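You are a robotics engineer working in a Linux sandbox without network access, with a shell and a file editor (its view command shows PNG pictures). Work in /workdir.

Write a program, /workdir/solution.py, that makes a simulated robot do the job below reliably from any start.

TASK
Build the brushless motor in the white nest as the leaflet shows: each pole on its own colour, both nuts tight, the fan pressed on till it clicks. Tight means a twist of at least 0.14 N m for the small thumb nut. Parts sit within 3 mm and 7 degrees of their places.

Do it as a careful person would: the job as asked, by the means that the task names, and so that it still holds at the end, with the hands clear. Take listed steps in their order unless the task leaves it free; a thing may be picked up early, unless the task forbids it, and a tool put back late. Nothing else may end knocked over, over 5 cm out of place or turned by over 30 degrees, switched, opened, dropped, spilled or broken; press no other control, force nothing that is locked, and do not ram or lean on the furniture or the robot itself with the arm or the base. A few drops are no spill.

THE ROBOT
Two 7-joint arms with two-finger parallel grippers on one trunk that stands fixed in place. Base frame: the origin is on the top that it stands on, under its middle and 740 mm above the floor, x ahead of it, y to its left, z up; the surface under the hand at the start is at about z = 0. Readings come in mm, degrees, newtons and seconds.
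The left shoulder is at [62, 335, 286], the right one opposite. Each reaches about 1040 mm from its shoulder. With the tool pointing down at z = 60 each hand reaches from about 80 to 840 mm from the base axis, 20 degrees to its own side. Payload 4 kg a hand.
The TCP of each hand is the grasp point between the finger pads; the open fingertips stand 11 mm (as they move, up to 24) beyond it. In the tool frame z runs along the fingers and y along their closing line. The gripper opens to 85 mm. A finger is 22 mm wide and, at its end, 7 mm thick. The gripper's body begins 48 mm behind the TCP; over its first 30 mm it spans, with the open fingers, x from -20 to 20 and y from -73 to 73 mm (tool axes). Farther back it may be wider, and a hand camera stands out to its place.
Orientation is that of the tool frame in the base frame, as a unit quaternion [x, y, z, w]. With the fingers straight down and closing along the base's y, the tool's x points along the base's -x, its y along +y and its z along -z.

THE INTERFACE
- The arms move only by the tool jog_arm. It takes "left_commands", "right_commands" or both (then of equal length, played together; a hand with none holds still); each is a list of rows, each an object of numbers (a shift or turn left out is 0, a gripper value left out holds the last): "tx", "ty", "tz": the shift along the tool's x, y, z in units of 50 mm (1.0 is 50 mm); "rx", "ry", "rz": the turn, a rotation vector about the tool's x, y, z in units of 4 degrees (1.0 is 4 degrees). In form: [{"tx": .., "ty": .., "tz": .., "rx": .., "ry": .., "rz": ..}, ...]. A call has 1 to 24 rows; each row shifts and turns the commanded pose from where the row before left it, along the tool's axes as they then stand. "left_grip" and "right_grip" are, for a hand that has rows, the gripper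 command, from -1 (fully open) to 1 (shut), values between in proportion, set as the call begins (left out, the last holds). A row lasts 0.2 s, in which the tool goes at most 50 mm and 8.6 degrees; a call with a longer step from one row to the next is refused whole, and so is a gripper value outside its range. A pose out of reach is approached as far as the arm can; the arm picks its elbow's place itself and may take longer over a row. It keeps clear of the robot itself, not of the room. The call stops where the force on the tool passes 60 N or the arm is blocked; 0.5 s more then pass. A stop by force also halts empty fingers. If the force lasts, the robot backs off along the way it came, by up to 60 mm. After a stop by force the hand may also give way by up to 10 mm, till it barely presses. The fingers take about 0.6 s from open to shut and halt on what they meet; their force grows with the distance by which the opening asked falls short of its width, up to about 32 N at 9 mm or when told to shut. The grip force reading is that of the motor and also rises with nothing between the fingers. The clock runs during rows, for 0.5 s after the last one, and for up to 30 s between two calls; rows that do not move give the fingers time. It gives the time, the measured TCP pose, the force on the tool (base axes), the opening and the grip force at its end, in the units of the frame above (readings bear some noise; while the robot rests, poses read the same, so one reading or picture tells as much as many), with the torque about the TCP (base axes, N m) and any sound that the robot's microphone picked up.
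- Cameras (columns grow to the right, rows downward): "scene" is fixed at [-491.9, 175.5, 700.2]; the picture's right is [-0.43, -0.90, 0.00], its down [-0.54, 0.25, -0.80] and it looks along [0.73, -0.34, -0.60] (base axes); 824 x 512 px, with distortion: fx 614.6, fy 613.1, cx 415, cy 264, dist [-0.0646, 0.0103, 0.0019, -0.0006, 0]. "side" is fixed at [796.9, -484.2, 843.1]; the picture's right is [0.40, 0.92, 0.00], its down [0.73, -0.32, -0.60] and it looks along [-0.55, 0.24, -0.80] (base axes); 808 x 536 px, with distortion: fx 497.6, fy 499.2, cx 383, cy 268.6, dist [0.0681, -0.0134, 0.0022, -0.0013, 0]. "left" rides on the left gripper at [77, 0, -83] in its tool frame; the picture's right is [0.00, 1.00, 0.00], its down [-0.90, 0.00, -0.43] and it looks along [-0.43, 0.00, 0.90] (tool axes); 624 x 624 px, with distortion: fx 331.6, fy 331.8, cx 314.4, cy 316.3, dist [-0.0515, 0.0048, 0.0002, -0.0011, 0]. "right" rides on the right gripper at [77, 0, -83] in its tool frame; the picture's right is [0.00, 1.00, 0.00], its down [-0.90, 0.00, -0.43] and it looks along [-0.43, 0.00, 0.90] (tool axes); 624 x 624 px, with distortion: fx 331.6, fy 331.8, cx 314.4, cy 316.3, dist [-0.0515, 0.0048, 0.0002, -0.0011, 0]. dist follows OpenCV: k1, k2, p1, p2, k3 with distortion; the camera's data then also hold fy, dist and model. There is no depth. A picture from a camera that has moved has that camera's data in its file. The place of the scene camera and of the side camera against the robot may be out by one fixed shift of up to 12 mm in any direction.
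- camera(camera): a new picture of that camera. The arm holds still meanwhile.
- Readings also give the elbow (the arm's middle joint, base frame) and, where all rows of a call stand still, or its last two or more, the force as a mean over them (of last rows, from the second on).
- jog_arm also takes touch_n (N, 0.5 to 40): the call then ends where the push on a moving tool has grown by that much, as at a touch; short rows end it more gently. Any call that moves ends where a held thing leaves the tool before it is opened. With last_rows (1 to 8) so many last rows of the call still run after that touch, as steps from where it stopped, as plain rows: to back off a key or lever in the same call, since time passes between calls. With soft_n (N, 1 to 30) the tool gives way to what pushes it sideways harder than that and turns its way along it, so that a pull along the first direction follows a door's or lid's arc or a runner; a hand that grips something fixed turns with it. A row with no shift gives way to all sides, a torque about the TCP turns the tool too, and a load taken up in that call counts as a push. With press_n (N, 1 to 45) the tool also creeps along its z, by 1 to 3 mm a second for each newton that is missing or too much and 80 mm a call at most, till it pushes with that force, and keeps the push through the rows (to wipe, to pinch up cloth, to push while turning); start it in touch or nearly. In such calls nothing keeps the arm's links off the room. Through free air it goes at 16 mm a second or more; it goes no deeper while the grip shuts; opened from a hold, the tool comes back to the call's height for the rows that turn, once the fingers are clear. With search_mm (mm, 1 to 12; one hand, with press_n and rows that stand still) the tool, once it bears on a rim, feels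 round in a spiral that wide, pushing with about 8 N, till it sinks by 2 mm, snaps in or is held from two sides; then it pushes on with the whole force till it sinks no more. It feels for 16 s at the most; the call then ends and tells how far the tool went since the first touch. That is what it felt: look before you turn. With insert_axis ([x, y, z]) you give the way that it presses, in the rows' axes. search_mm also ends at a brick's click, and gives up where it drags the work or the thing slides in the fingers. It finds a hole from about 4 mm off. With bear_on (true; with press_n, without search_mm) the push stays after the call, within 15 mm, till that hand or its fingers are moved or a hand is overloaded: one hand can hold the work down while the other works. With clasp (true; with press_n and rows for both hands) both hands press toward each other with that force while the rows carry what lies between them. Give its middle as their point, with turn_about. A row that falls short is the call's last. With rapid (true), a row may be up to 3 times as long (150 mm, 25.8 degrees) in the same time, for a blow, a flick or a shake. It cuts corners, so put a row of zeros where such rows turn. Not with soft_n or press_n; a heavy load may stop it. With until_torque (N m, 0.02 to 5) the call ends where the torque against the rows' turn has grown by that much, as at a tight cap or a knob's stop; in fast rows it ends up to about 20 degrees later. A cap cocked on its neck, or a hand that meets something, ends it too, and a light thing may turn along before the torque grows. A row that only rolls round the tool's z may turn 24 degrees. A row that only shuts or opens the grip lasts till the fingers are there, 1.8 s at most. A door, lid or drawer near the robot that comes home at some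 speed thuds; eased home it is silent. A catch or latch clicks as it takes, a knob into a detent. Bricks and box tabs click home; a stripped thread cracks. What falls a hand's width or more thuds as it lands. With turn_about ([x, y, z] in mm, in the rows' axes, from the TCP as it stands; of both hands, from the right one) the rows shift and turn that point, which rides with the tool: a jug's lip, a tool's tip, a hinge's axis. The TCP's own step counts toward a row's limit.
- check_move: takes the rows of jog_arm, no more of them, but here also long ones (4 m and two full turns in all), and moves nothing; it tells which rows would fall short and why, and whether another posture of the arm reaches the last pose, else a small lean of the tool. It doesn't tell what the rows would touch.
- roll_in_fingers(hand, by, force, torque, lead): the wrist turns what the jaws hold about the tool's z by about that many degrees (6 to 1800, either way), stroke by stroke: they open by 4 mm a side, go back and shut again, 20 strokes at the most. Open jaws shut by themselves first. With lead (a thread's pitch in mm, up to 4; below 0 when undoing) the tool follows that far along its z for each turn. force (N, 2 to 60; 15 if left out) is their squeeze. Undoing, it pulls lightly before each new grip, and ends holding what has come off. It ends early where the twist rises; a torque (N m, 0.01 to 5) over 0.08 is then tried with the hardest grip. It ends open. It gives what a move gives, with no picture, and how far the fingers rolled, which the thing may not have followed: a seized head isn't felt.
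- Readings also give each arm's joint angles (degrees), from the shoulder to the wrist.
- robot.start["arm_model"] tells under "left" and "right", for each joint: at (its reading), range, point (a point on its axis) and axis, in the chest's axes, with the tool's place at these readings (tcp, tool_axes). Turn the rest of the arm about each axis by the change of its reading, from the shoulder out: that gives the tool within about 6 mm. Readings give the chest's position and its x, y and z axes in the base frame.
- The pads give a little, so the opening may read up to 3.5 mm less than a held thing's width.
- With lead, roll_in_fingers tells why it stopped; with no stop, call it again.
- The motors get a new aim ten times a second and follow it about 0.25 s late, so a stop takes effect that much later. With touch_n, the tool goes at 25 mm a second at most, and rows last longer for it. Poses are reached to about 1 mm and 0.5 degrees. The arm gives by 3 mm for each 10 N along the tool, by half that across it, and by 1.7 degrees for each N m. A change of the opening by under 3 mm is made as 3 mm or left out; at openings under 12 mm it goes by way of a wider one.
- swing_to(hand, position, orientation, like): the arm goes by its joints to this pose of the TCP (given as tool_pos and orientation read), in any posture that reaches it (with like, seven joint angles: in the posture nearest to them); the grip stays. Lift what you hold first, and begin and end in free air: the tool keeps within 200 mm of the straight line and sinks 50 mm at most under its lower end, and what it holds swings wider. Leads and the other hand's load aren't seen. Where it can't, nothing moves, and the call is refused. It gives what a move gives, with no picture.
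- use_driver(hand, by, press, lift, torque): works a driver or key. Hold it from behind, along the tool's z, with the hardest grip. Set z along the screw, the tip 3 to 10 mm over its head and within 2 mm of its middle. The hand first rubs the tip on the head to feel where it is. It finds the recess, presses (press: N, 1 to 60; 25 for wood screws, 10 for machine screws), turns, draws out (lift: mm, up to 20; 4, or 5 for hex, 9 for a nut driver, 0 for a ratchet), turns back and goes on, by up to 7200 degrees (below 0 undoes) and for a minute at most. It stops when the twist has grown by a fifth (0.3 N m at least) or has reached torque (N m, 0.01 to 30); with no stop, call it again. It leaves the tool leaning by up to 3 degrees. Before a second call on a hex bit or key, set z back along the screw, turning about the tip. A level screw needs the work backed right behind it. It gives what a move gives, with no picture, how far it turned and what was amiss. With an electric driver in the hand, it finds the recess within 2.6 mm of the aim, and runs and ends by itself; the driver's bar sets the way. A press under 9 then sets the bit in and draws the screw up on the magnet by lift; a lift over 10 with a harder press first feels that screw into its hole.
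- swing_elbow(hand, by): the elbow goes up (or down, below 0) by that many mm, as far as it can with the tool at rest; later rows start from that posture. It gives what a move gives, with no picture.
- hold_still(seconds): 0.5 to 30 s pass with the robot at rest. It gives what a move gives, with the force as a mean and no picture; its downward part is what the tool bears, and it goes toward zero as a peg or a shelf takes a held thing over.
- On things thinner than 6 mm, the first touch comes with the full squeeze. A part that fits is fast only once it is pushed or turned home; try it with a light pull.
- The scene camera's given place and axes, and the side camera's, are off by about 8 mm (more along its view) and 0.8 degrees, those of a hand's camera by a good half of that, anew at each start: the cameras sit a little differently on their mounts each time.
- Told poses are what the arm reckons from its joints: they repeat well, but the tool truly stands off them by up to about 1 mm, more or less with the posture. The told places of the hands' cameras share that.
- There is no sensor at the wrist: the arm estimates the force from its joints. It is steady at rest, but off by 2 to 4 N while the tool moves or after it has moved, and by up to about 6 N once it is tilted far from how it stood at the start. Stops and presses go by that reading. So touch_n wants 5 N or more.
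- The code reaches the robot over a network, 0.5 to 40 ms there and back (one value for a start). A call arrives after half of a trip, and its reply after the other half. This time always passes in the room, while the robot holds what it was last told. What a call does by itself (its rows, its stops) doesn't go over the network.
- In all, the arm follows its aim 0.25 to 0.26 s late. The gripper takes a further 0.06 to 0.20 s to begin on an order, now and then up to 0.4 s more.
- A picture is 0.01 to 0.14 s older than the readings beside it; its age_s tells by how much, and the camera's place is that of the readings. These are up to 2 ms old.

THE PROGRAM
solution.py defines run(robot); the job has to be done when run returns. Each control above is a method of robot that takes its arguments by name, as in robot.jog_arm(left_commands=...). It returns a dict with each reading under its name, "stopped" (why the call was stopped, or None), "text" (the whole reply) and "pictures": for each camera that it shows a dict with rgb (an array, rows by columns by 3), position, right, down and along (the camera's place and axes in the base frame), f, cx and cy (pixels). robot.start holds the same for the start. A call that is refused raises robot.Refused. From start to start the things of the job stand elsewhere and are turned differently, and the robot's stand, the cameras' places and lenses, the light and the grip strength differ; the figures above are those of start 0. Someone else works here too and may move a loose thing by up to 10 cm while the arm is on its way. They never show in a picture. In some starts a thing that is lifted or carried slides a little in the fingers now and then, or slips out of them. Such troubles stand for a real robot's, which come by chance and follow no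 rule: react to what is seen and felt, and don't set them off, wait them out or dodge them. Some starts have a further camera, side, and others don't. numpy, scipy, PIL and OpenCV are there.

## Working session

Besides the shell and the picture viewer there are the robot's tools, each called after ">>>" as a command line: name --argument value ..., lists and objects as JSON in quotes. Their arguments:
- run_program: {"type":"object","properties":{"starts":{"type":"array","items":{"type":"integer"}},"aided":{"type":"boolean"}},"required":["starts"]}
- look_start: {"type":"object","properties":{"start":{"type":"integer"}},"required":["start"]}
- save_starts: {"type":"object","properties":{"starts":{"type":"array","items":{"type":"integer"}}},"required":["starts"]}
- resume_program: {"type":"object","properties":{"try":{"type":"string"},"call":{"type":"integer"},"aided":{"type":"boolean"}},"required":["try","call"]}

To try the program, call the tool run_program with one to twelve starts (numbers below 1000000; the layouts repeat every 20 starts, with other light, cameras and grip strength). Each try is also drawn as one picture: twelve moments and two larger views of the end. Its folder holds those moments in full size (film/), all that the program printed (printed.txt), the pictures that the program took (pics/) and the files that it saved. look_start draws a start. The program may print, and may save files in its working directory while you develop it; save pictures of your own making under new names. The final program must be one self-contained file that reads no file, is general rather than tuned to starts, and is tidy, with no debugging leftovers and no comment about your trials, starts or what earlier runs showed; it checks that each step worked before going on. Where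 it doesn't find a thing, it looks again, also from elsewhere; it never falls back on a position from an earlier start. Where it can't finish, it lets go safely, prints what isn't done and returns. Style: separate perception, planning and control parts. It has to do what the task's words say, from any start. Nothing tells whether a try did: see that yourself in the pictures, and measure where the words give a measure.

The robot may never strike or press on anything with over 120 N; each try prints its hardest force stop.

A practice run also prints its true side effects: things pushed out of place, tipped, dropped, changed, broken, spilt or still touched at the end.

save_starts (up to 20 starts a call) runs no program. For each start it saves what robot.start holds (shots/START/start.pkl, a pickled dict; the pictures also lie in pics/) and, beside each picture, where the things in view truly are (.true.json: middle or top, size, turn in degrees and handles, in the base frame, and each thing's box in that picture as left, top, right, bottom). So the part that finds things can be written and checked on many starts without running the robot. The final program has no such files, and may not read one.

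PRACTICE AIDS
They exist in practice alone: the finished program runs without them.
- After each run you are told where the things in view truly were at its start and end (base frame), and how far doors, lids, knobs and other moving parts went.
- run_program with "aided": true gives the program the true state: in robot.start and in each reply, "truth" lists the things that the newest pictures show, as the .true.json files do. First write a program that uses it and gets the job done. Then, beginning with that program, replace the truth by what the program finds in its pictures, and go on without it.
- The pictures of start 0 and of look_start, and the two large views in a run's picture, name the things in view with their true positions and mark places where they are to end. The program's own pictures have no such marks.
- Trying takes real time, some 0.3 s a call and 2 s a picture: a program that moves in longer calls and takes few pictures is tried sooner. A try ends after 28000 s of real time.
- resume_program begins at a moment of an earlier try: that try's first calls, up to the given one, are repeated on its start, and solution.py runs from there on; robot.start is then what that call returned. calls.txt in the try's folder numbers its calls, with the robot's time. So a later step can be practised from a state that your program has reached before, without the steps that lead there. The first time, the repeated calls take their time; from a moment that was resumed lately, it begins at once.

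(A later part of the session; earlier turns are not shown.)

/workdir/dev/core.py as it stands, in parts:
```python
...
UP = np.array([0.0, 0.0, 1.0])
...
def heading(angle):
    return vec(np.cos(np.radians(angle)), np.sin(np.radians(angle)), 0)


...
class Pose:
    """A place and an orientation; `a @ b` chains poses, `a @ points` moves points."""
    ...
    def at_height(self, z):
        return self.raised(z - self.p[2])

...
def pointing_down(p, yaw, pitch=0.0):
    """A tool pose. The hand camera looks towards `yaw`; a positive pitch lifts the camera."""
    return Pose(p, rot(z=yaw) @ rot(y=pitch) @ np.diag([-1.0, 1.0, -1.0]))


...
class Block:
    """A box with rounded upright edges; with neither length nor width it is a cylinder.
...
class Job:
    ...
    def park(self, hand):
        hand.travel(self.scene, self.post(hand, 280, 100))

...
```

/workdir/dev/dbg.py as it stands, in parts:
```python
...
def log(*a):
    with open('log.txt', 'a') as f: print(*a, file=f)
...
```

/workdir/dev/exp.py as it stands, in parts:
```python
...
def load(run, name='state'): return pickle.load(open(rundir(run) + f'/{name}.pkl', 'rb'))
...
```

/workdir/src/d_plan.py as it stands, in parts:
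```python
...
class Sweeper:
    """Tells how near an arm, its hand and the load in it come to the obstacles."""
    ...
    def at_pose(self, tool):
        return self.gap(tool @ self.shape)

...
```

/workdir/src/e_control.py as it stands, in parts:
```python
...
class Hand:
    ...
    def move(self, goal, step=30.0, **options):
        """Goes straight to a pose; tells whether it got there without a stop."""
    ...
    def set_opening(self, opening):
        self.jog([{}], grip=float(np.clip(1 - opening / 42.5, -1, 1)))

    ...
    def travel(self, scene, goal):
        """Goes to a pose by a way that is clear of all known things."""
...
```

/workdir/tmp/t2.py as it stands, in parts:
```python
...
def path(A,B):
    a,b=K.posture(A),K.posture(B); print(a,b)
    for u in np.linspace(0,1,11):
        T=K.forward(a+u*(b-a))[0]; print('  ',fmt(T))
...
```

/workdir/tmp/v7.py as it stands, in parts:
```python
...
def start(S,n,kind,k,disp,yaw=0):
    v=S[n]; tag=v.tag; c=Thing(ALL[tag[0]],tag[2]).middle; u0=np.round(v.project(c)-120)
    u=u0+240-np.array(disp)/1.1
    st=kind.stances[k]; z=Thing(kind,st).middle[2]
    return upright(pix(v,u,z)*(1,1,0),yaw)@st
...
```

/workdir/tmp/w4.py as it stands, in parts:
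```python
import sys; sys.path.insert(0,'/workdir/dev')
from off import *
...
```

```bash
cd /workdir; cut -c1-190 runs/032_start102/log.txt | sed -n '1,110p'
```

```text
calib left [300.2  -0.2   0. ] [  4.3  -1.8 -15.4] 6
calib right [299.7  -0.    0. ] [ 0.  -4.6 -1.1] 6
parts 71 missing [] lying []
pockets ['red', 'yellow', 'blue']
--- 71 t167 front flange l [477. 319.  37.] pitch 0 w56/72 c12
    77 look front flange: [-0.1 -0.6 -0.1] 1deg s0.74 l316 truth-est [-0.   0.1 -0.6] dyaw 0 tilt 0
    83 width 55.9
    84 measure_load front flange: [-0.3  0.2 -0. ] 0.1deg s0.54 l414
    88 measure_load front flange: [ 0.1 -0.  -0.2] -0.0deg s0.56 l412
    88 nest_in nest: [-0.1  0.1 -0.1] 0.1deg s0.80 l213
    92 feel hit [-0.  -0.  -0.2] F[1. 2. 1.]
    96 check front flange True [-0.3 -0.3 -0.1] -0.3deg s0.69 l324 truth-est [-0.2  0.3 -0.4] dyaw -0 tilt 0
--- 96 t223 yellow pole l [422.  58.  18.] pitch 0 w12/28 c2
    100 look yellow pole: [ 0.5 -0.1  0.1] 0deg s1.00 l111 truth-est [ 0.   0.1 -0.3] dyaw -1 tilt 0
    106 width 12.0
    107 measure_load yellow pole: [-0.1  0.2  0. ] -0.4deg s0.97 l52
    110 measure_load yellow pole: [0. 0. 0.] -0.0deg s1.00 l52
    110 nest_in nest: [ 0.2  0.1 -0.1] 0.2deg s1.00 l120
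    114 feel hit [ 0.4 -0.2  0.4] F[1. 2. 2.]
--- 118 t245 red pole l [233. -44.  18.] pitch 0 w12/28 c3
    122 look red pole: [ 0.3  0.5 -0. ] 0deg s0.99 l111 truth-est [-0.4 -0.5 -0.1] dyaw 0 tilt 0
    128 width 12.0
    129 measure_load red pole: [-0.1  0.1 -0. ] 0.7deg s0.84 l57
    133 measure_load red pole: [ 0.  -0.   0.1] 0.0deg s0.89 l57
    133 nest_in nest: [-0.1 -0.2 -0.1] 0.1deg s1.00 l110
    137 feel hit [-0.1  0.2  0.6] F[1. 2. 1.]
--- 141 t271 blue pole l [ 462. -113.   18.] pitch 0 w12/28 c4
    144 look blue pole: [-0.2 -0.2  0.1] 1deg s1.00 l111 truth-est [-0.4  0.3 -0.3] dyaw 1 tilt 0
    150 width 12.0
    151 measure_load blue pole: [0.2 0.3 0. ] -0.6deg s0.97 l58
    154 measure_load blue pole: [0. 0. 0.] -0.1deg s0.95 l58
    154 nest_in nest: [ 0.2 -0.1 -0.1] 0.2deg s1.00 l98
    158 feel hit [0.1 0.5 0.2] F[1. 1. 2.]
--- 162 t296 blue pole l [386. -36.  18.] pitch 0 w12/28 c5
    165 look blue pole: [0.1 0.  0.1] 1deg s0.99 l111 truth-est [-0.3  0.1 -0.2] dyaw -0 tilt 0
    171 width 12.0
    172 measure_load blue pole: [ 0.1 -0.   0. ] 1.1deg s0.92 l56
    176 measure_load blue pole: [-0.   0.  -0.1] -0.1deg s1.00 l54
    176 nest_in nest: [ 0.1 -0.2 -0.1] -0.1deg s1.00 l100
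    180 feel free [ 0.1  1.2 16.8] F[3. 1. 0.]
    184 feel hit [ 0.3 -0.2 10.6] F[2. 2. 1.]
--- 188 t329 yellow pole r [ 334. -342.   18.] pitch 0 w12/28 c13
    194 look yellow pole: [-0.3  0.4  0. ] 0deg s1.00 l118 truth-est [ 0.5 -0.6 -0.4] dyaw -0 tilt 0
    200 width 12.0
    201 measure_load yellow pole: [0.2 0.1 0. ] -0.0deg s1.00 l58
    204 measure_load yellow pole: [ 0.   0.  -0.2] -0.3deg s0.97 l58
    204 nest_in nest: [ 0.   0.1 -0. ] -0.3deg s1.00 l96
    208 feel hit [ 0.3  1.8 29.5] F[ 0.  1. -1.]
    212 feel hit [-0.7  0.6 30.2] F[-2.  1.  1.]
    217 feel hit [-0.4  0.6 30.2] F[-1.  1. -1.]
    222 feel hit [-0.4 -0.8 29.7] F[-1.  1. -2.]
    227 feel hit [-0.3 -0.2 10.2] F[1. 1. 1.]
    231 check yellow pole False [-3.8 -0.9 -0. ] -1.0deg s0.00 l46 truth-est [3.3 0.1 0. ] dyaw 0 tilt 11
    238 inspect red pole None s0.22 truth-est [ 19.8 -32.4   0.1] dyaw -180 tilt 0
    238 inspect yellow pole [0.6 0.4 0.2] tilt 0.3 d0.9 s1.00 truth-est [ 1.3 -0.   0.1] dyaw 1 tilt 0
    238 inspect blue pole [0.8 0.8 0.5] tilt 0.4 d1.1 s1.00 truth-est [0.9 0.5 0.1] dyaw 0 tilt 0
    238 inspect red pole [0.7 0.6 0.6] tilt 0.7 d0.9 s1.00 truth-est [0.9 0.5 0.1] dyaw 0 tilt 0
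    238 inspect yellow pole [ 4.9  0.4 -0.1] tilt 1.9 d6.2 s0.97 truth-est [3.3 0.  0.1] dyaw 0 tilt 11
    238 inspect blue pole [-0.6  0.5  0.2] tilt 0.7 d0.9 s1.00 truth-est [-0.2  0.6  0.1] dyaw 1 tilt 0
PRINT 238 Trouble: a yellow pole is not in its seat
FREE 238
    248 inspect red pole None s0.17 truth-est [ 19.8 -32.4   0. ] dyaw 180 tilt 0
    248 inspect yellow pole [0.6 0.8 0.3] tilt 0.7 d0.9 s1.00 truth-est [1.3 0.1 0. ] dyaw 1 tilt 0
    248 inspect blue pole [0.9 0.9 0.4] tilt 0.8 d1.0 s0.99 truth-est [0.8 0.5 0. ] dyaw -0 tilt 0
    248 inspect red pole [0.5 0.4 0.3] tilt 0.6 d0.6 s1.00 truth-est [0.8 0.5 0. ] dyaw -0 tilt 0
    248 inspect yellow pole [ 5.1  0.5 -0.2] tilt 1.5 d6.0 s1.00 truth-est [3.3 0.  0. ] dyaw -0 tilt 11
    248 inspect blue pole [0.2 0.5 0.1] tilt 0.9 d1.0 s1.00 truth-est [-0.2  0.6  0. ] dyaw 1 tilt 0
parts 283 missing [] lying []
--- 283 t500 red pole l [ 141. -343.   18.] -> stop [  90. -180.    0.] tilt 0 pitch -10 w24/40 c43
PRINT 289 Trouble: it found no way there; nothing moved
FREE 289
    300 inspect red pole None s0.22 truth-est [ 19.4 -32.5  -0. ] dyaw 180 tilt 0
    300 inspect yellow pole [0.2 0.8 0. ] tilt 1.1 d1.2 s1.00 truth-est [ 0.8  0.  -0. ] dyaw 1 tilt 0
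    300 inspect blue pole [ 0.6 -0.4  0.4] tilt 1.7 d1.0 s1.00 truth-est [ 0.3  0.4 -0. ] dyaw -0 tilt 0
    300 inspect red pole [ 0.3 -0.   0.3] tilt 0.7 d0.6 s0.94 truth-est [ 0.3  0.4 -0. ] dyaw -0 tilt 0
    300 inspect yellow pole None s0.36 truth-est [ 2.8 -0.1 -0. ] dyaw -0 tilt 11
    300 inspect blue pole [-0.3  0.2  1.1] tilt 0.8 d1.2 s1.00 truth-est [-0.6  0.5 -0. ] dyaw 1 tilt 0
parts 337 missing [] lying []
--- 337 t635 red pole l [ 141. -343.   18.] -> stop [  90. -180.    0.] tilt 0 pitch 60 w12/19 c60
    346 look red pole: [1.2 0.3 0. ] 1deg s1.00 l104 truth-est [-1.2 -0.4 -0.3] dyaw -1 tilt 0
    352 width 12.0
    353 measure_load red pole: [-0.4 -0.   0. ] 0.3deg s0.73 l72
PRINT 354 Trouble: no clear way was found
FREE 354
PRINT 356 Trouble: no clear way was found
FREE 356
    365 measure_load red pole: [-0.   0.  -0.3] -0.1deg s0.86 l74
    369 feel hit [416.3 -68.1  32.4] F[2. 2. 1.]
    380 inspect red pole None s0.23 truth-est [ 19.6 -32.4  -0.1] dyaw 180 tilt 0
    380 inspect yellow pole [0.5 0.5 0.5] tilt 0.7 d1.4 s0.99 truth-est [ 1.1  0.1 -0.1] dyaw 1 tilt 0
    380 inspect blue pole [ 0.9 -0.1  0.4] tilt 1.1 d1.1 s1.00 truth-est [ 0.5  0.5 -0.1] dyaw -0 tilt 0
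    380 inspect red pole [0.6 0.4 0.5] tilt 0.9 d0.7 s0.99 truth-est [ 0.5  0.5 -0.1] dyaw -0 tilt 0
    380 inspect yellow pole None s0.35 truth-est [ 3.1  0.  -0.1] dyaw -0 tilt 11
    380 inspect blue pole [-0.4  0.4  0.8] tilt 0.7 d1.0 s1.00 truth-est [-0.4  0.6 -0.1] dyaw 1 tilt 0
parts 415 missing [] lying []
--- 415 t827 red pole r [430. -60.  18.] pitch 0 w12/28 c3
    418 look red pole: [-0.3  0.3 -0. ] 1deg s0.99 l118 truth-est [ 0.2 -0.1 -0.2] dyaw 0 tilt 0
    424 width 12.0
    425 measure_load red pole: [ 0.  -0.1 -0. ] -0.5deg s0.93 l62
    428 measure_load red pole: [ 0. -0. -0.] 0.2deg s0.90 l60
    428 nest_in nest: [ 0.2  0.1 -0. ] -0.0deg s0.94 l80
    432 feel free [ 0.2 -1.5 16.1] F[ 1.  3. -1.]
    436 feel hit [-0.4 -0.1  8.7] F[-0.  2.  0.]
PRINT 440 Trouble: no yellow pole was found that a hand can take
FREE 440
    450 inspect red pole [-0.3 -0.4  0.1] tilt 0.9 d0.3 s1.00 truth-est [-0.3 -0.4  0.2] dyaw -1 tilt 0
    450 inspect yellow pole [0.6 0.4 0.3] tilt 0.7 d0.7 s0.99 truth-est [1.2 0.  0.2] dyaw -0 tilt 0
    450 inspect blue pole [1.  0.4 0.3] tilt 0.6 d1.0 s1.00 truth-est [0.6 0.5 0.2] dyaw -0 tilt 0
    450 inspect red pole [0.4 0.5 0.2] tilt 0.3 d0.6 s1.00 truth-est [0.6 0.5 0.2] dyaw -0 tilt 0
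    450 inspect yellow pole [ 5.1  0.6 -0.2] tilt 1.8 d6.1 s0.99 truth-est [3.2 0.  0.2] dyaw -0 tilt 11
```

```bash
cd /workdir; awk '($1>=284 && $1<=290) || ($1>=338 && $1<=364)' runs/032_start102/moves.txt | cut -c1-170; echo; grep -v "inspect\|measure_load\|nest_in" runs/032_start103/log.txt | cut -c1-190 | sed -n '1,125p'; cat runs/032_start103/roll.txt | cut -c1-1500
```

```text
284 jog_a l {'left_grip': 0.06} at [299.3   0.3 199.8] F [2.3 1.4 0.1] w 40.0 t 521.5  
286 swing l  at [ 280.8 -221.5  172.8] F [1.5 0.1 0.8] w 40.0 t 525.2  
288 swing l  at [ 227.4 -301.9  138.3] F [2.6 1.5 0.9] w 40.0 t 527.2  
290 jog_a l  at [ 227.6 -301.8  138.4] F [2.5 1.3 0.7] w 40.0 t 528.2  
338 swing r  at [ 383.3 -468.1  282.3] F [ 1.4  2.1 -1.8] w 0.0 t 657.2  
339 swing r  at [  11.1 -605.9  340. ] F [ 0.5  0.7 -1.9] w 0.0 t 661.1  
340 jog_a l {'left_grip': 0.55} at [ 11.6 605.9 339.7] F [2.  0.9 0.2] w 18.8 t 662.2  
341 swing l  at [227.8 762.3 350.8] F [0.1 0.2 0.5] w 18.8 t 666.0  
342 swing l  at [613.6 581.2 376. ] F [ 3.1  2.3 -1.4] w 18.8 t 668.6  
343 swing l  at [671.8  34.2 368.2] F [5.5 1.3 1.5] w 18.8 t 671.0  
344 swing l  at [ 195.5 -320.7  325.6] F [6.1 0.1 0.7] w 18.8 t 673.4  
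345 swing l  at [ 174.4 -285.6   60.1] F [ 4.6 -0.7  2.5] w 18.8 t 675.2  
347 jog_a l  at [ 173.9 -284.9   60.5] F [ 4.2 -1.4  1.7] w 18.8 t 676.0  
348 jog_a l {'touch_n': 8} at [ 149.8 -329.2   34.3] F [3.6 1.5 1.8] w 18.8 t 678.8  
349 jog_a l  at [ 149.8 -329.1   34.2] F [3.6 1.4 1.8] w 18.8 t 679.5  
350 jog_a l  at [ 149.7 -329.    32.2] F [3.4 0.8 2.1] w 18.8 t 680.2  
351 jog_a l  at [ 149.7 -329.    31.1] F [3.6 0.9 3. ] w 18.8 t 681.0  
352 jog_a l {'left_grip': 1.0} at [ 149.7 -329.    31.1] F [3.9 0.8 3.2] w 12.0 t 681.9  
354 jog_a l  at [ 149.5 -328.7   45. ] F [ 2.9  0.8 -0.6] w 12.0 t 682.6  
355 jog_a l  at [ 149.9 -329.    45.1] F [ 2.8  0.7 -0.3] w 12.0 t 688.6  
356 jog_a l  at [ 149.8 -328.7  194.9] F [ 4.   1.6 -0.4] w 12.0 t 691.1  
357 jog_a l  at [ 150.1 -328.4  194.2] F [ 3.8  2.  -0.1] w 12.0 t 696.7  
358 jog_a l  at [ 150.  -328.4  194.2] F [ 3.8  2.  -0.2] w 12.0 t 697.4  
359 jog_a l  at [ 150.1 -328.2  269.9] F [ 5.   1.9 -0.5] w 12.0 t 702.8  
360 swing l  at [ 306.9 -353.2  134.7] F [4.2 1.6 0.7] w 12.0 t 705.6  
362 swing l  at [ 367.1 -306.6   74.8] F [3.6 0.3 2.4] w 12.0 t 707.4  
363 swing l  at [ 411.8 -239.7   41.6] F [4.4 1.2 0.4] w 12.0 t 709.1  
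364 swing l  at [416.1 -67.3  45.5] F [2.3 0.2 0.6] w 12.0 t 712.1  

calib left [299.7  50.9   0. ] [-0.2 -0.6  8.1] 6
calib right [300.3  50.    0. ] [ 7.5 -0.2 -0.2] 6
parts 69 missing [] lying [('red pole', array([ 254., -161.,    6.]))]
pockets ['red', 'yellow', 'blue']
--- 69 t163 front flange r [210. 193.  36.] pitch 0 w56/72 c12
    72 look front flange: [ 0.4  0.3 -0.1] 0deg s0.74 l312 truth-est [-0.4 -0.4 -0.4] dyaw -0 tilt 0
    78 width 56.1
    87 feel hit [-0.  -0.1 -0.4] F[ 1. -0.  2.]
    91 check front flange True [ 0.3 -0.  -0.2] 0.3deg s0.76 l336 truth-est [-0.5 -0.1 -0.3] dyaw -0 tilt 0
--- 91 t215 yellow pole r [167. -21.  18.] pitch 0 w12/28 c3
    95 look yellow pole: [ 0.4 -0.5  0.1] 1deg s1.00 l116 truth-est [-0.1  0.1 -0.2] dyaw 0 tilt 0
    101 width 12.1
    109 feel hit [-0.  -0.3 -0.7] F[-1. -0.  0.]
--- 113 t238 blue pole r [ 466. -104.   18.] pitch 0 w12/28 c7
    117 look blue pole: [-0.6 -0.5  0. ] 1deg s0.99 l116 truth-est [ 0.2  0.1 -0.3] dyaw -0 tilt 0
    123 width 12.1
    131 feel hit [-0.2 -0.8  0.3] F[-0.  0.  1.]
--- 135 t267 red pole l [ 232. -251.   18.] pitch 0 w12/28 c10
    142 look red pole: [-0.   0.9  0. ] 1deg s1.00 l124 truth-est [-0.4 -0.4 -0. ] dyaw 0 tilt 0
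    148 width 12.1
    156 feel hit [ 0.3 -0.1  0. ] F[-0.  1.  4.]
--- 160 t313 yellow pole l [492. -17.  18.] pitch 0 w12/28 c5
    163 look yellow pole: [-1.   0.4 -0. ] 0deg s1.00 l124 truth-est [ 0.8 -1.5 -0.4] dyaw 1 tilt 0
    169 width 12.1
    177 feel free [ 0.3 -2.  16.6] F[1. 0. 3.]
    181 feel hit [-0.3 -0.2  9.3] F[-2. -0.  6.]
--- 185 t344 blue pole l [ 305. -342.   18.] pitch 0 w12/28 c21
    189 look blue pole: [-0.4  1.2 -0. ] 1deg s1.00 l124 truth-est [-0.1 -0.8 -0.2] dyaw -1 tilt 0
    195 width 12.1
    203 feel free [-0.   1.7 16.1] F[-1. -0.  4.]
    207 feel hit [-0.2  0.1 10. ] F[-1. -1.  3.]
--- 211 t383 red pole l [ 254. -161.    6.] -> stop [ 150. -120.    0.] tilt 0 pitch 40 w24/40 c32
    215 look red pole: [2.8 0.5 0.1] 1deg s0.73 l152 truth-est [-0.4 -1.1  1.9] dyaw 0 tilt 98
    221 width 24.0
    230 feel hit [ 166.1 -129.8   33.5] F[1. 1. 4.]
--- 233 t416 red pole l [ 150. -120.   18.] pitch 0 w12/28 c5
    237 look red pole: [ 3.2 -2.2 -0. ] 7deg s1.00 l124 truth-est [-0.2 -0.8  0. ] dyaw 0 tilt 0
    243 width 12.1
    251 feel free [-0.1  1.4 16.5] F[ 1. -2.  3.]
    255 feel hit [-0.  -0.8  9.8] F[1. 1. 3.]
--- 259 t447 rotor l [395. 175.  56.] pitch 0 w6/22 c3
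    262 look rotor: [-0.8  0.2  0. ] 0deg s0.84 l68 truth-est [ 0.7 -0.6 -0.3] dyaw 0 tilt 0
    268 width 5.9
    276 feel hit [ 0.6 -0.6  0.3] F[-2.  0.  2.]
    280 check rotor True [ 0.7 -0.3  0. ] 0.0deg s0.94 l27 truth-est [ 1.4 -0.7  0. ] dyaw 0 tilt 0
--- 280 t476 connection ring l [443. 461.   6.] pitch 0 w48/64 c12
    284 look connection ring: [-1.1  0.  -0.1] 0deg s0.98 l591 truth-est [ 1.1 -1.2  0.2] dyaw -14 tilt 0
--- 284 t484 connection ring l [442. 461.   6.] pitch 0 w48/64 c12
    287 look connection ring: [ 0.2 -0.   0. ] 0deg s0.93 l591 truth-est [ 0.9 -1.2  0.1] dyaw 0 tilt 0
    293 width 47.5
    301 feel hit [-0.5 -0.5  4.3] F[1. 0. 2.]
    306 feel hit [ 0.4 -1.4  0.7] F[ 1. -2.  2.]
    310 check connection ring True [ 0.3 -0.7 -0.2] -0.3deg s0.74 l549 truth-est [ 1.2 -1.3  0.3] dyaw 0 tilt 0
--- 310 t514 housing l [382. 289.  24.] pitch 0 w56/72 c4
    314 look housing: [-0.8 -0.3 -0.1] 2deg s0.96 l424 truth-est [ 0.9 -0.9  0. ] dyaw 0 tilt 0
    320 width 55.7
    329 feel hit [-0.3 -0.3  0.1] F[-0. -1.  3.]
    333 check housing True [-0.3 -0.2  0. ] -0.6deg s0.93 l394 truth-est [ 0.6 -1.   0.1] dyaw 0 tilt 0
--- 333 t546 bearing l [ 247. -315.    4.] pitch 0 w22/38 c5
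    336 look bearing: [-0.2  1.2 -0.1] 2deg s0.65 l188 truth-est [-0.5 -0.9  0.5] dyaw 0 tilt 0
    342 width 21.6
    350 feel hit [-0.3 -0.1 25.8] F[ 0. -0.  3.]
    353 pushed [ 0.7 -0.7 25.7] F[-0.  0.  0.]
    358 feel hit [-0.6 -0.8 25.9] F[ 0. -1.  3.]
    363 pushed [ 0.4 -0.7 24.2] F[0. 0. 4.]
    371 feel hit [299.5  50.5 141.8] F[ 0. -1.  3.]
    384 pushed [ 0.7 -0.8 -0.8] F[ 0.  1. 26.]
    386 check bearing True [-0.  -0.7 -0.1] -0.2deg s0.88 l190 truth-est [ 0.8 -0.8  0. ] dyaw 0 tilt 0
--- 386 t595 rear flange r [ 471. -266.    5.] pitch 0 w56/72 c8
    393 look rear flange: [0. 0. 0.] 0deg s0.00 l537 truth-est [-18.5  83.9   0.4] dyaw -4 tilt 0
PRINT 393 Trouble: the rear flange is not where it was
FREE 393
parts 438 missing [] lying []
--- 438 t708 rear flange l [ 452. -182.    4.] pitch 0 w56/72 c8
    441 look rear flange: [0.4 0.6 0.2] 0deg s1.00 l580 truth-est [ 0.3 -0.8  0.8] dyaw 1 tilt 0
    447 width 56.1
    455 feel hit [-0.2 -0.1 -0.8] F[-0.  0.  2.]
    459 check rear flange True [-0.8 -0.4 -0.3] 0.2deg s0.79 l574 truth-est [ 0.3 -1.3 -0.4] dyaw 0 tilt 0
--- 459 t749 thumb nut l [425. -22.   7.] pitch 0 w20/36 c7
    463 look thumb nut: [0.5 1.1 0. ] 4deg s0.87 l176 truth-est [ 0.2 -1.6  0.4] dyaw 0 tilt 0
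    469 width 20.0
    477 feel hit [-0.5  0.3  3.7] F[-1.  0.  2.]
    478 roll z 129.0 yaw -0  {'fingers rolled': 270.0}
    484 roll z 123.8 yaw -91  {'fingers rolled': 540.0}
    490 roll z 121.0 yaw 57  {'fingers rolled': 540.0}
    496 roll z 124.3 yaw -90  {'fingers rolled': 540.0}
  ! 502 roll_ l {'by': 540, 'lead': 0.8, 'torque': 0.2} at [299.2  14.2 121.4] F [ 0.7 -1.7  1.5] w 30.4 t 991.8 the twist at the wrist rose to the torque asked for 
    502 roll z 121.4 yaw 30 the twist at the wrist rose to the torque asked for {'fingers rolled': 251.0}
  ! 508 roll_ l {'by': 540, 'lead': 0.8, 'torque': 0.2} at [299.1  15.3 126. ] F [0.6 0.1 2.2] w 29.7 t 1008.5 the twist at the wrist rose to the torque asked for 
    508 roll z 126.0 yaw 84 the twist at the wrist rose to the torque asked for {'fingers rolled': 2.0}
    510 check thumb nut True [-0.5 -0.2 -0.2] 0.0deg s0.88 l198 truth-est [ 0.3 -1.2 -0.4] dyaw 0 tilt 0
--- 510 t1009 thumb nut l [ 149. -317.    7.] -> stop [ 170. -220.    0.] tilt 0 pitch -10 w20/36 c22
    514 look thumb nut: [ 1.4  1.4 -0.1] 4deg s0.97 l174 truth-est [-0.2 -1.1  0.5] dyaw 0 tilt 0
    520 width 5.3
PRINT 520 Trouble: the fingers did not close on the thumb nut
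FREE 520
parts 567 missing [] lying []
--- 567 t1141 thumb nut l [ 149. -317.    7.] -> stop [ 170. -220.    0.] tilt 0 pitch -10 w20/36 c24
    574 look thumb nut: [ 1.4  1.3 -0. ] 2deg s0.91 l174 truth-est [-0.5 -1.1  0.4] dyaw 0 tilt 0
    580 width 5.9
PRINT 580 Trouble: the fingers did not close on the thumb nut
FREE 580
parts 625 missing [] lying []
--- 625 t1286 thumb nut l [ 149. -317.    7.] -> stop [ 170. -220.    0.] tilt 0 pitch -10 w20/36 c24
    632 look thumb nut: [ 0.7  1.3 -0. ] 0deg s0.97 l174 truth-est [-0.1 -1.1  0.3] dyaw 0 tilt 0
    638 width 5.9
PRINT 638 Trouble: the fingers did not close on the thumb nut
FREE 638
parts 685 missing [] lying []
--- 685 t1429 thumb nut l [ 149. -317.    7.] -> stop [ 170. -220.    0.] tilt 0 pitch -10 w20/36 c24
    692 look thumb nut: [ 1.  1. -0.] 1deg s0.97 l174 truth-est [-0.4 -1.   0.3] dyaw 0 tilt 0
    698 width 5.9
PRINT 698 Trouble: the fingers did not close on the thumb nut
FREE 698
parts 744 missing [] lying []
--- 744 t1580 thumb nut l [ 149. -318.    7.] -> stop [ 170. -220.    0.] tilt 0 pitch -10 w20/36 c25
    751 look thumb nut: [ 1.1  1.9 -0.1] 0deg s0.93 l174 truth-est [-0.3 -1.3  0.2] dyaw 0 tilt 0
    757 width 5.9
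PRINT 757 Trouble: the fingers did not close on the thumb nut
FREE 757
parts 802 missing [] lying []
--- 802 t1722 thumb nut l [ 149. -317.    7.] -> stop [ 170. -220.    0.] tilt 0 pitch -10 w20/36 c25
    809 look thumb nut: [ 1.3  1.3 -0.1] 0deg s0.97 l174 truth-est [-0.2 -1.2  0.5] dyaw 0 tilt 0
    815 width 5.9
PRINT 815 Trouble: the fingers did not close on the thumb nut
['stopped', 'text', 'time_s', 'left_tool_pos', 'left_orientation', 'left_wrist_force', 'left_mean force', 'left_wrist_torque', 'left_gripper_width', 'left_grasp_force', 'left_joint angles', 'left_elbow', 'right_tool_pos', 'right_orientation', 'right_wrist_force', 'right_mean force', 'right_wrist_torque', 'right_gripper_width', 'right_grasp_force', 'right_joint angles', 'right_elbow', 'chest position', 'chest axes', 'fingers rolled', 'strokes', 'truth', 'pictures']time_s: 799.9
left_tool_pos: [299.7, 14.4, 129.0]
left_orientation: [0.004, 1.0, -0.002, 0.002]
left_wrist_force: [1.1, 0.3, 1.3]
left_mean force: [0.91, 0.39, 1.48]
left_wrist_torque: [0.0, 0.0, 0.06]
left_gripper_width: 29.9
left_grasp_force: 0.0
left_joint angles: [22.8, 32.2, -42.7, 110.4, 29.0, 48.3, 99.5]
left_elbow: [265.9, 251.0, 644.1]
right_tool_pos: [11.3, -605.7, 339.9]
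right_orientation: [-0.64, 0.763, -0.057, -0.066]
right_wrist_force: [0.9, -0.4, 1.1]
right_mean force: [0.83, -0.41, 1.04]
right_wrist_torque: [0.11, 0.43, 0.01]
right_gripper_width: 0.0
right_grasp_force: 28.3
right_joint angles: [-95.4, -11.6, 3.9, 111.4, 0.8, 70.2, -0.9]
right_elbow: [63.1, -245.8, 697.9]
chest position: [-0.0, -0.2, 285.7]
chest axes: [[1.0, 0.0, 0.0], [0.0, 1.0, 0.0], [0.0, 0.0, 1.0]]
fingers rolled: 270.0
strokes: 3
```

```bash
cd /workdir; awk '($1>=345 && $1<=386) || ($1>=476 && $1<=523)' runs/032_start103/moves.txt | cut -c1-150; grep -n "inspect" runs/032_start103/log.txt | head -8 | cut -c1-170
```

```text
345 swing l  at [300.4  49.4 155.3] F [ 1.1 -0.3  1.1] w 21.6 t 563.2  
347 jog_a l  at [299.8  50.5 145.8] F [1.2 0.  1.4] w 21.6 t 563.9  
348 jog_a l  at [299.8  50.6 144.5] F [ 1.7 -1.   2.5] w 21.6 t 564.6  
349 jog_a l  at [299.1  50.4 143.2] F [ 1.2 -0.1  1.5] w 21.6 t 565.4  
350 jog_a l {'touch_n': 6.0} at [299.7  50.1 138.2] F [ 0.2 -0.4  2.7] w 21.6 t 567.0 stopped in row 6 (left hand): the force on the tool changed by a
351 jog_a l  at [299.6  49.9 138.2] F [0.  0.7 8. ] w 21.6 t 567.7  
352 jog_a l  at [300.5  49.3 138.1] F [-0.5  1.4 14.3] w 21.6 t 568.4  
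353 jog_a l  at [300.2  49.6 138.1] F [-0.3  0.3  0.4] w 21.6 t 569.1  
354 jog_a l  at [300.1  49.7 140.1] F [ 0.6 -0.5 -1. ] w 21.6 t 569.9  
355 jog_a l  at [300.1  50.7 141.8] F [ 1.7 -0.8 -0.2] w 21.6 t 570.6  
356 jog_a l  at [300.4  50.  140.2] F [ 0.6 -1.4  0.4] w 21.6 t 571.3  
357 jog_a l  at [300.2  50.2 138.9] F [-0.1 -0.5  0.1] w 21.6 t 572.0  
358 jog_a l {'touch_n': 6.0} at [300.5  50.  138.3] F [ 0.4 -1.3  2.7] w 21.6 t 573.2 stopped in row 3 (left hand): the force on the tool changed by a
359 jog_a l  at [300.3  49.6 138.3] F [0.8 0.1 7.9] w 21.6 t 573.9  
360 jog_a l  at [301.2  49.4 137.5] F [ 0.9  1.6 12.9] w 21.6 t 574.6  
361 jog_a l  at [300.5  49.8 136.6] F [ 1.3  1.3 13.6] w 21.6 t 575.4  
362 jog_a l  at [300.9  49.4 136.6] F [ 0.5  0.2 15.6] w 21.6 t 576.1  
363 jog_a l  at [300.8  49.6 136.6] F [0.3 0.1 3.6] w 21.6 t 576.8  
364 jog_a l  at [300.7  49.6 136.6] F [0.3 0.1 3.3] w 21.6 t 577.5  
365 jog_a l {'left_grip': 0.35} at [300.8  49.6 136.5] F [-0.5  0.3  3.4] w 27.5 t 578.4  
366 jog_a l  at [300.6  49.5 150. ] F [ 0.6 -1.1  1.5] w 27.5 t 579.1  
367 jog_a l {'left_grip': 0.76} at [300.7  49.4 149.9] F [ 0.7 -0.9  1.4] w 9.2 t 580.6  
368 jog_a l  at [298.7  51.  149.8] F [ 0.  -2.5  2.2] w 9.2 t 581.4  
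369 jog_a l  at [299.   50.8 148.4] F [ 0.1 -1.8  2.4] w 9.2 t 582.1  
370 jog_a l  at [299.1  51.  147.4] F [ 0.3 -1.4  2.9] w 9.2 t 582.8  
371 jog_a l {'touch_n': 6.0} at [299.5  50.5 141.8] F [ 0.4 -0.7  3. ] w 9.2 t 584.8 stopped in row 7 (left hand): the force on the tool changed by as
372 jog_a l  at [299.7  50.3 141.6] F [ 1.1 -1.3  7.9] w 9.2 t 585.5  
373 jog_a l  at [299.9  50.1 141.6] F [ 0.  -0.3 16.6] w 9.2 t 586.2  
374 jog_a l  at [300.9  48.9 141.5] F [-0.6  1.6 21.9] w 9.2 t 586.9  
375 jog_a l  at [299.9  50.6 129.8] F [ 2.1 -3.  26.8] w 9.2 t 587.6  
376 jog_a l  at [299.8  50.  126.8] F [ 0.6  0.9 27.6] w 9.2 t 588.3  
377 jog_a l  at [299.9  50.2 122.5] F [-0.5 -0.1 29.1] w 9.2 t 589.0  
378 jog_a l  at [299.7  50.2 119.4] F [ 2.1  0.6 28.4] w 9.2 t 589.8  
379 jog_a l  at [299.8  50.1 116.7] F [ 0.6  1.9 30.8] w 9.2 t 590.5  
380 jog_a l  at [299.8  50.1 116.7] F [-0.3  3.1 39.4] w 9.2 t 591.2  
381 jog_a l  at [299.9  50.1 116.6] F [-1.4  3.1 46.3] w 9.2 t 591.9  
382 jog_a l  at [300.   50.1 116.6] F [-2.2  4.1 51. ] w 9.7 t 592.6  
383 jog_a l  at [300.   50.1 116.6] F [-2.7  4.3 53.2] w 9.7 t 593.3  
384 jog_a l  at [299.9  50.  116.7] F [ 0.5  1.1 26.5] w 9.2 t 594.0  
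385 jog_a l  at [298.2  52.3 140.3] F [-1.4 -1.1 -0.6] w 9.2 t 595.2  
476 jog_a l  at [299.7  15.2 135.9] F [ 1.1 -0.7  0.9] w 20.0 t 777.8  
477 jog_a l {'touch_n': 6.0} at [299.5  14.6 129.5] F [-0.7  0.2  2.5] w 20.0 t 779.8 stopped in row 7 (left hand): the force on the tool changed by a
478 roll_ l {'by': 270, 'lead': 0.8, 'torque': 0.2} at [299.7  14.4 129. ] F [1.1 0.3 1.3] w 29.9 t 799.9  
479 jog_a l {'left_grip': 0.29} at [299.7  14.4 129.1] F [1.2 0.2 1.3] w 29.9 t 800.6  
480 jog_a l {'touch_n': 8} at [299.3  14.2 127.4] F [-0.3 -0.7  1.3] w 29.9 t 804.4  
481 jog_a l  at [299.2  14.1 127.5] F [-0.3 -0.5  1.2] w 29.9 t 805.1  
482 jog_a l  at [299.5  14.8 126. ] F [-0.5  0.   1.2] w 29.9 t 805.8  
483 jog_a l  at [299.6  14.9 124.6] F [-0.5  0.2  1. ] w 29.9 t 806.5  
484 roll_ l {'by': 540, 'lead': 0.8, 'torque': 0.2} at [299.7  14.3 123.8] F [ 1.1 -1.8  2.1] w 29.7 t 841.9  
485 jog_a l {'left_grip': 0.29} at [299.8  14.3 123.8] F [ 1.2 -1.9  2.3] w 29.7 t 842.6  
486 jog_a l {'touch_n': 8} at [298.8  15.2 124.4] F [-0.5 -0.5  2.1] w 29.7 t 844.5  
487 jog_a l  at [297.7  15.3 124.5] F [-0.2 -0.3  2.5] w 29.7 t 845.2  
488 jog_a l  at [296.6  15.5 124.3] F [-0.3  1.2  2.5] w 29.7 t 845.9  
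489 jog_a l  at [296.3  15.9 124.4] F [-0.5  0.2  1.1] w 29.7 t 846.6  
490 roll_ l {'by': 540, 'lead': 0.8, 'torque': 0.2} at [300.1  14.4 121. ] F [ 0.4 -1.1  1.7] w 29.7 t 910.3  
491 jog_a l {'left_grip': 0.29} at [300.1  14.4 120.9] F [ 0.2 -1.   1.7] w 29.7 t 911.0  
492 jog_a l {'touch_n': 8} at [299.1  15.5 128.1] F [ 1.1 -1.5  1.3] w 29.7 t 912.8  
493 jog_a l  at [299.3  15.5 128.1] F [ 0.8 -1.4  1.3] w 29.7 t 913.5  
494 jog_a l  at [299.6  15.5 126.4] F [ 0.8 -1.9  2.2] w 29.7 t 914.2  
495 jog_a l  at [300.   15.2 124.9] F [ 1.  -0.1  1.9] w 29.7 t 914.9  
496 roll_ l {'by': 540, 'lead': 0.8, 'torque': 0.2} at [299.9  15.  124.3] F [ 0.1 -0.1  2.2] w 29.9 t 950.6  
497 jog_a l {'left_grip': 0.29} at [299.8  15.  124.3] F [ 0.1 -0.1  2.2] w 29.9 t 951.3  
498 jog_a l {'touch_n': 8} at [299.   15.7 125. ] F [ 0.5 -1.4  1.8] w 29.9 t 953.2  
499 jog_a l  at [298.   15.9 125.1] F [ 1.  -0.5  1.7] w 29.9 t 953.9  
500 jog_a l  at [297.3  16.  125.1] F [0.5 0.3 2.1] w 29.9 t 954.6  
501 jog_a l  at [296.1  16.4 125.1] F [1.5 0.1 2.3] w 29.9 t 955.4  
502 roll_ l {'by': 540, 'lead': 0.8, 'torque': 0.2} at [299.2  14.2 121.4] F [ 0.7 -1.7  1.5] w 30.4 t 991.8 the twist at the wrist rose to the torque
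503 jog_a l {'left_grip': 0.29} at [299.2  14.2 121.5] F [ 0.5 -1.9  1.5] w 30.4 t 992.5  
504 jog_a l {'touch_n': 8} at [299.5  15.2 128.6] F [ 2.3 -0.4  1.5] w 30.4 t 995.0  
505 jog_a l  at [299.4  15.2 128.6] F [ 2.5 -0.3  1.5] w 30.4 t 995.8  
506 jog_a l  at [299.5  14.9 127.1] F [1.4 0.  1.1] w 30.4 t 996.5  
507 jog_a l  at [299.4  14.9 125.9] F [ 1.7 -0.1  2.2] w 30.4 t 997.2  
508 roll_ l {'by': 540, 'lead': 0.8, 'torque': 0.2} at [299.1  15.3 126. ] F [0.6 0.1 2.2] w 29.7 t 1008.5 the twist at the wrist rose to the torque a
509 jog_a l  at [299.1  15.3 149.7] F [-1.1  0.   2. ] w 29.7 t 1009.4  
511 jog_a l {'left_grip': 0.15} at [299.2  15.4 149.6] F [-0.6  0.   2.3] w 36.3 t 1023.9  
512 jog_a l  at [299.2  15.7 179.7] F [ 2.1 -2.4  2.2] w 36.3 t 1026.0  
513 swing l  at [ 159.8 -317.6   71. ] F [0.7 0.1 2.2] w 36.3 t 1030.5  
515 jog_a l  at [ 160.9 -317.1   71. ] F [ 0.  -1.5  1.9] w 36.3 t 1031.2  
516 jog_a l {'touch_n': 8} at [ 158.7 -316.6   57.8] F [ 0.9 -0.5  1.9] w 36.3 t 1032.3  
517 jog_a l  at [ 158.9 -316.7   58.3] F [ 1.  -0.4  2.1] w 36.3 t 1033.0  
518 jog_a l  at [ 158.9 -316.8   58.3] F [ 0.9 -0.5  1.9] w 36.3 t 1033.7  
519 jog_a l  at [ 158.9 -316.7   58.3] F [ 1.  -0.4  1.8] w 36.3 t 1034.5  
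520 jog_a l {'left_grip': 0.86} at [ 158.9 -316.7   58.2] F [ 1.  -0.7  1.9] w 5.3 t 1035.6  
521 jog_a l  at [ 158.9 -316.7   58.2] F [ 0.8 -0.4  1.8] w 5.3 t 1036.5  
522 jog_a l {'left_grip': 0.73} at [ 158.8 -316.7   58.2] F [ 1.  -0.4  1.7] w 11.2 t 1037.4  
523 jog_a l  at [ 159.1 -316.7  133. ] F [ 0.  -1.9  0.5] w 11.2 t 1039.1  
108:    403 inspect rear flange None s0.21 truth-est [ 152.7 -232.2  -88.6] dyaw -86 tilt 0
109:    403 inspect bearing [ 0.7  0.2 -0.5] tilt 3.5 d1.2 s0.84 truth-est [-0.3 -0.2 -0.1] dyaw 0 tilt 0
140:    530 inspect thumb nut None s0.17 truth-est [  0.4 -72.7  -0.5] dyaw 0 tilt 0
141:    530 inspect thumb nut [-0.4  0.4  0.1] tilt 2.4 d0.6 s0.82 truth-est [ 0.3 -0.7 -0.5] dyaw 0 tilt 0
148:    590 inspect thumb nut None s0.16 truth-est [  0.4 -72.9  -0.5] dyaw 0 tilt 0
149:    590 inspect thumb nut [-0.3  0.   0.2] tilt 2.1 d0.5 s0.81 truth-est [ 0.4 -0.9 -0.5] dyaw 0 tilt 0
156:    648 inspect thumb nut None s0.17 truth-est [  0.3 -72.7  -0.6] dyaw 0 tilt 0
157:    648 inspect thumb nut [-0.2  0.1 -0.1] tilt 0.9 d0.3 s0.81 truth-est [ 0.4 -0.7 -0.6] dyaw 0 tilt 0
```

```bash
cd /workdir; cat > solution.py <<'E'
import sys
sys.path.insert(0, '/workdir/dev')
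from trial import *
def rows(start, goal, n):
    s = (goal.p - start.p) @ start.R / n / 50
    return [dict(tx=s[0], ty=s[1], tz=s[2])] * n
def run(robot):
    st = pickle.load(open('/workdir/runs/032_start103/st/510.pkl', 'rb'))['job']
    j = Job(robot); j.scene = st.scene; L, R = j.hands
    j.scene.seated = {}
    j.scene.bare, keep = None, j.scene.bare
    for h in j.hands: h.move(h.aim.at_height(max(340, h.aim.p[2]))); h.set_opening(36)
    j.park(R)
    first = True
    for hand, other in ((L, R),):
        col = other.arm.shoulder * (1, 1, 0)
        for phi, yaw, pitch in [(10, y, p) for y in (-90, 0, 90, 180, -135, 135) for p in (0, -10, 30)] + [(70, y, 0) for y in (-90, 0, 180, -135)] + [(40, -120, 50), (0, -130, 60)]:
            P = pointing_down(col + 230 * heading(phi), yaw, pitch).at_height(200)
            try: hand.travel(j.scene, P)
            except Trouble as e: log(phi, yaw, pitch, 'no way', str(e)[:40]); continue
            low = P.at_height(35); G = Pose(col + 50 * heading(phi) + 35 * UP, P.R)
            r = robot.check_move(left_commands=rows(P, low, 1) + rows(low, G, 23))
            if first: log(list(r), r['text']); first = False
            t = r['text']; m = re.search(r'rows? (\d+)', t)
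            k = int(m.group(1)) if m else -1
            gaps = []
            for kk in (k - 1, k):
                Q = Pose(low.p + (G.p - low.p) * (kk - 1) / 23, P.R)
                gaps.append(round(float(Sweeper(hand.arm, [Block(46, 0, 340, pose=Pose(col))], 36).at_pose(Q)), 1))
            log(phi, yaw, pitch, 'row', k, 'r', round(230 - 180 * (k - 1) / 23), 'gap to r46', gaps, t[:150].replace('\n', ' '))
E
```

```text
(no output)
```

>>> run_program --starts '[103]' --aided true

```text
start 103: the program ran to its end; ended at 98 s after 36 calls; force stops 0; side effects: none; picture: runs/033_start103/film.png
truly, at the start (base frame, mm): front flange middle [210.0, 193.0, 36.0], turned -128.0 degrees; red stator pole middle [232.0, -250.0, 18.0], turned 87.0 degrees; yellow stator pole middle [167.0, -21.0, 18.0], turned -141.0 degrees; blue stator pole middle [466.0, -104.0, 18.0], turned 166.0 degrees; red stator pole middle [256.0, -161.0, 8.0], turned 46.0 degrees; yellow stator pole middle [492.0, -18.0, 18.0], turned -84.0 degrees; blue stator pole middle [304.0, -342.0, 18.0], turned 43.0 degrees; magnet rotor middle [395.0, 175.0, 56.0], turned -90.0 degrees; connection ring middle [443.0, 460.0, 6.0], turned -59.0 degrees; stator housing middle [382.0, 288.0, 24.0], turned 30.0 degrees; rear bearing middle [246.0, -315.0, 4.0], turned -67.0 degrees; rear flange middle [471.0, -266.0, 5.0], turned 8.0 degrees; small thumb nut middle [150.0, -317.0, 7.0], turned 26.0 degrees; small thumb nut middle [426.0, -22.0, 7.0], turned 88.0 degrees; cooling fan middle [259.0, 332.0, 8.0], turned 140.0 degrees; leaflet middle [643.0, -7.0, 133.0], turned -92.0 degrees
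truly, at the end (base frame, mm): front flange middle [210.0, 193.0, 36.0], turned -128.0 degrees; red stator pole middle [232.0, -250.0, 18.0], turned 87.0 degrees; yellow stator pole middle [167.0, -21.0, 18.0], turned -141.0 degrees; blue stator pole middle [466.0, -104.0, 18.0], turned 166.0 degrees; red stator pole middle [256.0, -161.0, 8.0], turned 46.0 degrees; yellow stator pole middle [492.0, -18.0, 18.0], turned -84.0 degrees; blue stator pole middle [304.0, -342.0, 18.0], turned 43.0 degrees; magnet rotor middle [395.0, 175.0, 56.0], turned -90.0 degrees; connection ring middle [443.0, 460.0, 6.0], turned -59.0 degrees; stator housing middle [382.0, 288.0, 24.0], turned 30.0 degrees; rear bearing middle [246.0, -315.0, 4.0], turned -67.0 degrees; rear flange middle [471.0, -266.0, 5.0], turned 8.0 degrees; small thumb nut middle [150.0, -317.0, 7.0], turned 26.0 degrees; small thumb nut middle [426.0, -22.0, 7.0], turned 88.0 degrees; cooling fan middle [259.0, 332.0, 8.0], turned 140.0 degrees
```

```bash
cd /workdir; cut -c1-700 runs/033_start103/log.txt | head -3;  cut -c1-260 runs/033_start103/log.txt | tail -n +4
```

```text
['stopped', 'text', 'left hand would fall short', 'truth', 'pictures'] left hand would fall short: row 15, 16, 17, 18, 19, 20, 21, 22, 23, 24 (row 15: the arm would meet the robot's body; short by 7.0 mm and 0.0 degrees; no clear posture reaches the last pose from here)
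10 -90 0 row 15 r 120 gap to r46 [9.1, 1.3] left hand would fall short: row 15, 16, 17, 18, 19, 20, 21, 22, 23, 24 (row 15: the arm would meet the robot's body; short by 7.0 mm and 0.0 degrees; 
10 -90 -10 row 16 r 113 gap to r46 [2.8, -5.0] left hand would fall short: row 16, 17, 18, 19, 20, 21, 22, 23, 24 (row 16: the arm would meet the robot's body; short by 10.0 mm and 0.0 degrees; no 
10 -90 30 no way no clear way was found
10 0 0 row 11 r 152 gap to r46 [14.3, 6.5] left hand would fall short: row 11, 12, 13, 14, 15, 16, 17, 18, 19, 20, 21, 22, 23, 24 (row 11: the arm would meet the robot's body; short by 5.0 mm a
10 0 -10 row 9 r 167 gap to r46 [11.7, 3.9] left hand would fall short: row 9, 10, 11, 12, 13, 14, 15, 16, 17, 18, 19, 20, 21, 22, 23, 24 (row 9: the arm would meet the robot's body; short by 5.
10 0 30 no way no clear way was found
10 90 0 row 15 r 120 gap to r46 [9.1, 1.3] left hand would fall short: row 15, 16, 17, 18, 19, 20, 21, 22, 23, 24 (row 15: the arm would meet the robot's body; short by 7.0 mm and 0.0 degrees; 
10 90 -10 no way no clear way was found
10 90 30 row 18 r 97 gap to r46 [-1.1, -8.0] left hand would fall short: row 18, 19, 20, 21, 22, 23, 24 (row 18: the arm would meet the robot's body; short by 11.0 mm and 0.0 degrees; no clear po
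10 180 0 row 17 r 105 gap to r46 [21.4, 13.6] left hand would fall short: row 17, 18, 19, 20, 21, 22, 23, 24 (row 17: the arm would meet the other arm; short by 10.0 mm and 0.0 degrees; no clear p
10 180 -10 row 19 r 89 gap to r46 [25.3, 17.5] left hand would fall short: row 19, 20, 21, 22, 23, 24 (row 19: the arm would meet the robot's body; short by 10.0 mm and 0.0 degrees; no clear postur
10 180 30 no way no clear way was found
10 -135 0 row 17 r 105 gap to r46 [12.8, 5.1] left hand would fall short: row 17, 18, 19, 20, 21, 22, 23, 24 (row 17: the arm would meet the other arm; short by 6.0 mm and 0.0 degrees; no clear po
10 -135 -10 row 19 r 89 gap to r46 [14.9, 7.7] left hand would fall short: row 19, 20, 21, 22, 23, 24 (row 19: the arm would meet the robot's body; short by 10.0 mm and 0.0 degrees; no clear postur
10 -135 30 no way no clear way was found
10 135 0 row 17 r 105 gap to r46 [3.3, -3.3] left hand would fall short: row 17, 18, 19, 20, 21, 22, 23, 24 (row 17: the arm would meet the other arm; short by 10.0 mm and 0.0 degrees; no clear p
10 135 -10 no way no clear way was found
10 135 30 row 13 r 136 gap to r46 [11.5, 3.7] left hand would fall short: row 13, 14, 15, 16, 17, 18, 19, 20, 21, 22, 23, 24 (row 13: the arm would meet the robot's body; short by 5.0 mm and 0.0 d
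70 -90 0 no way no clear way was found
70 0 0 row 16 r 113 gap to r46 [1.0, -6.8] left hand would fall short: row 16, 17, 18, 19, 20, 21, 22, 23, 24 (row 16: the arm would meet the robot's body; short by 9.0 mm and 0.0 degrees; no c
70 180 0 row 16 r 113 gap to r46 [1.0, -6.8] left hand would fall short: row 16, 17, 18, 19, 20, 21, 22, 23, 24 (row 16: the arm would meet the robot's body; short by 9.0 mm and 0.0 degrees; no c
70 -135 0 row 18 r 97 gap to r46 [11.0, 3.9] left hand would fall short: row 18, 19, 20, 21, 22, 23, 24 (row 18: the arm would meet the robot's body; short by 11.0 mm and 0.0 degrees; no clear po
40 -120 50 no way no clear way was found
0 -130 60 no way no clear way was found
```

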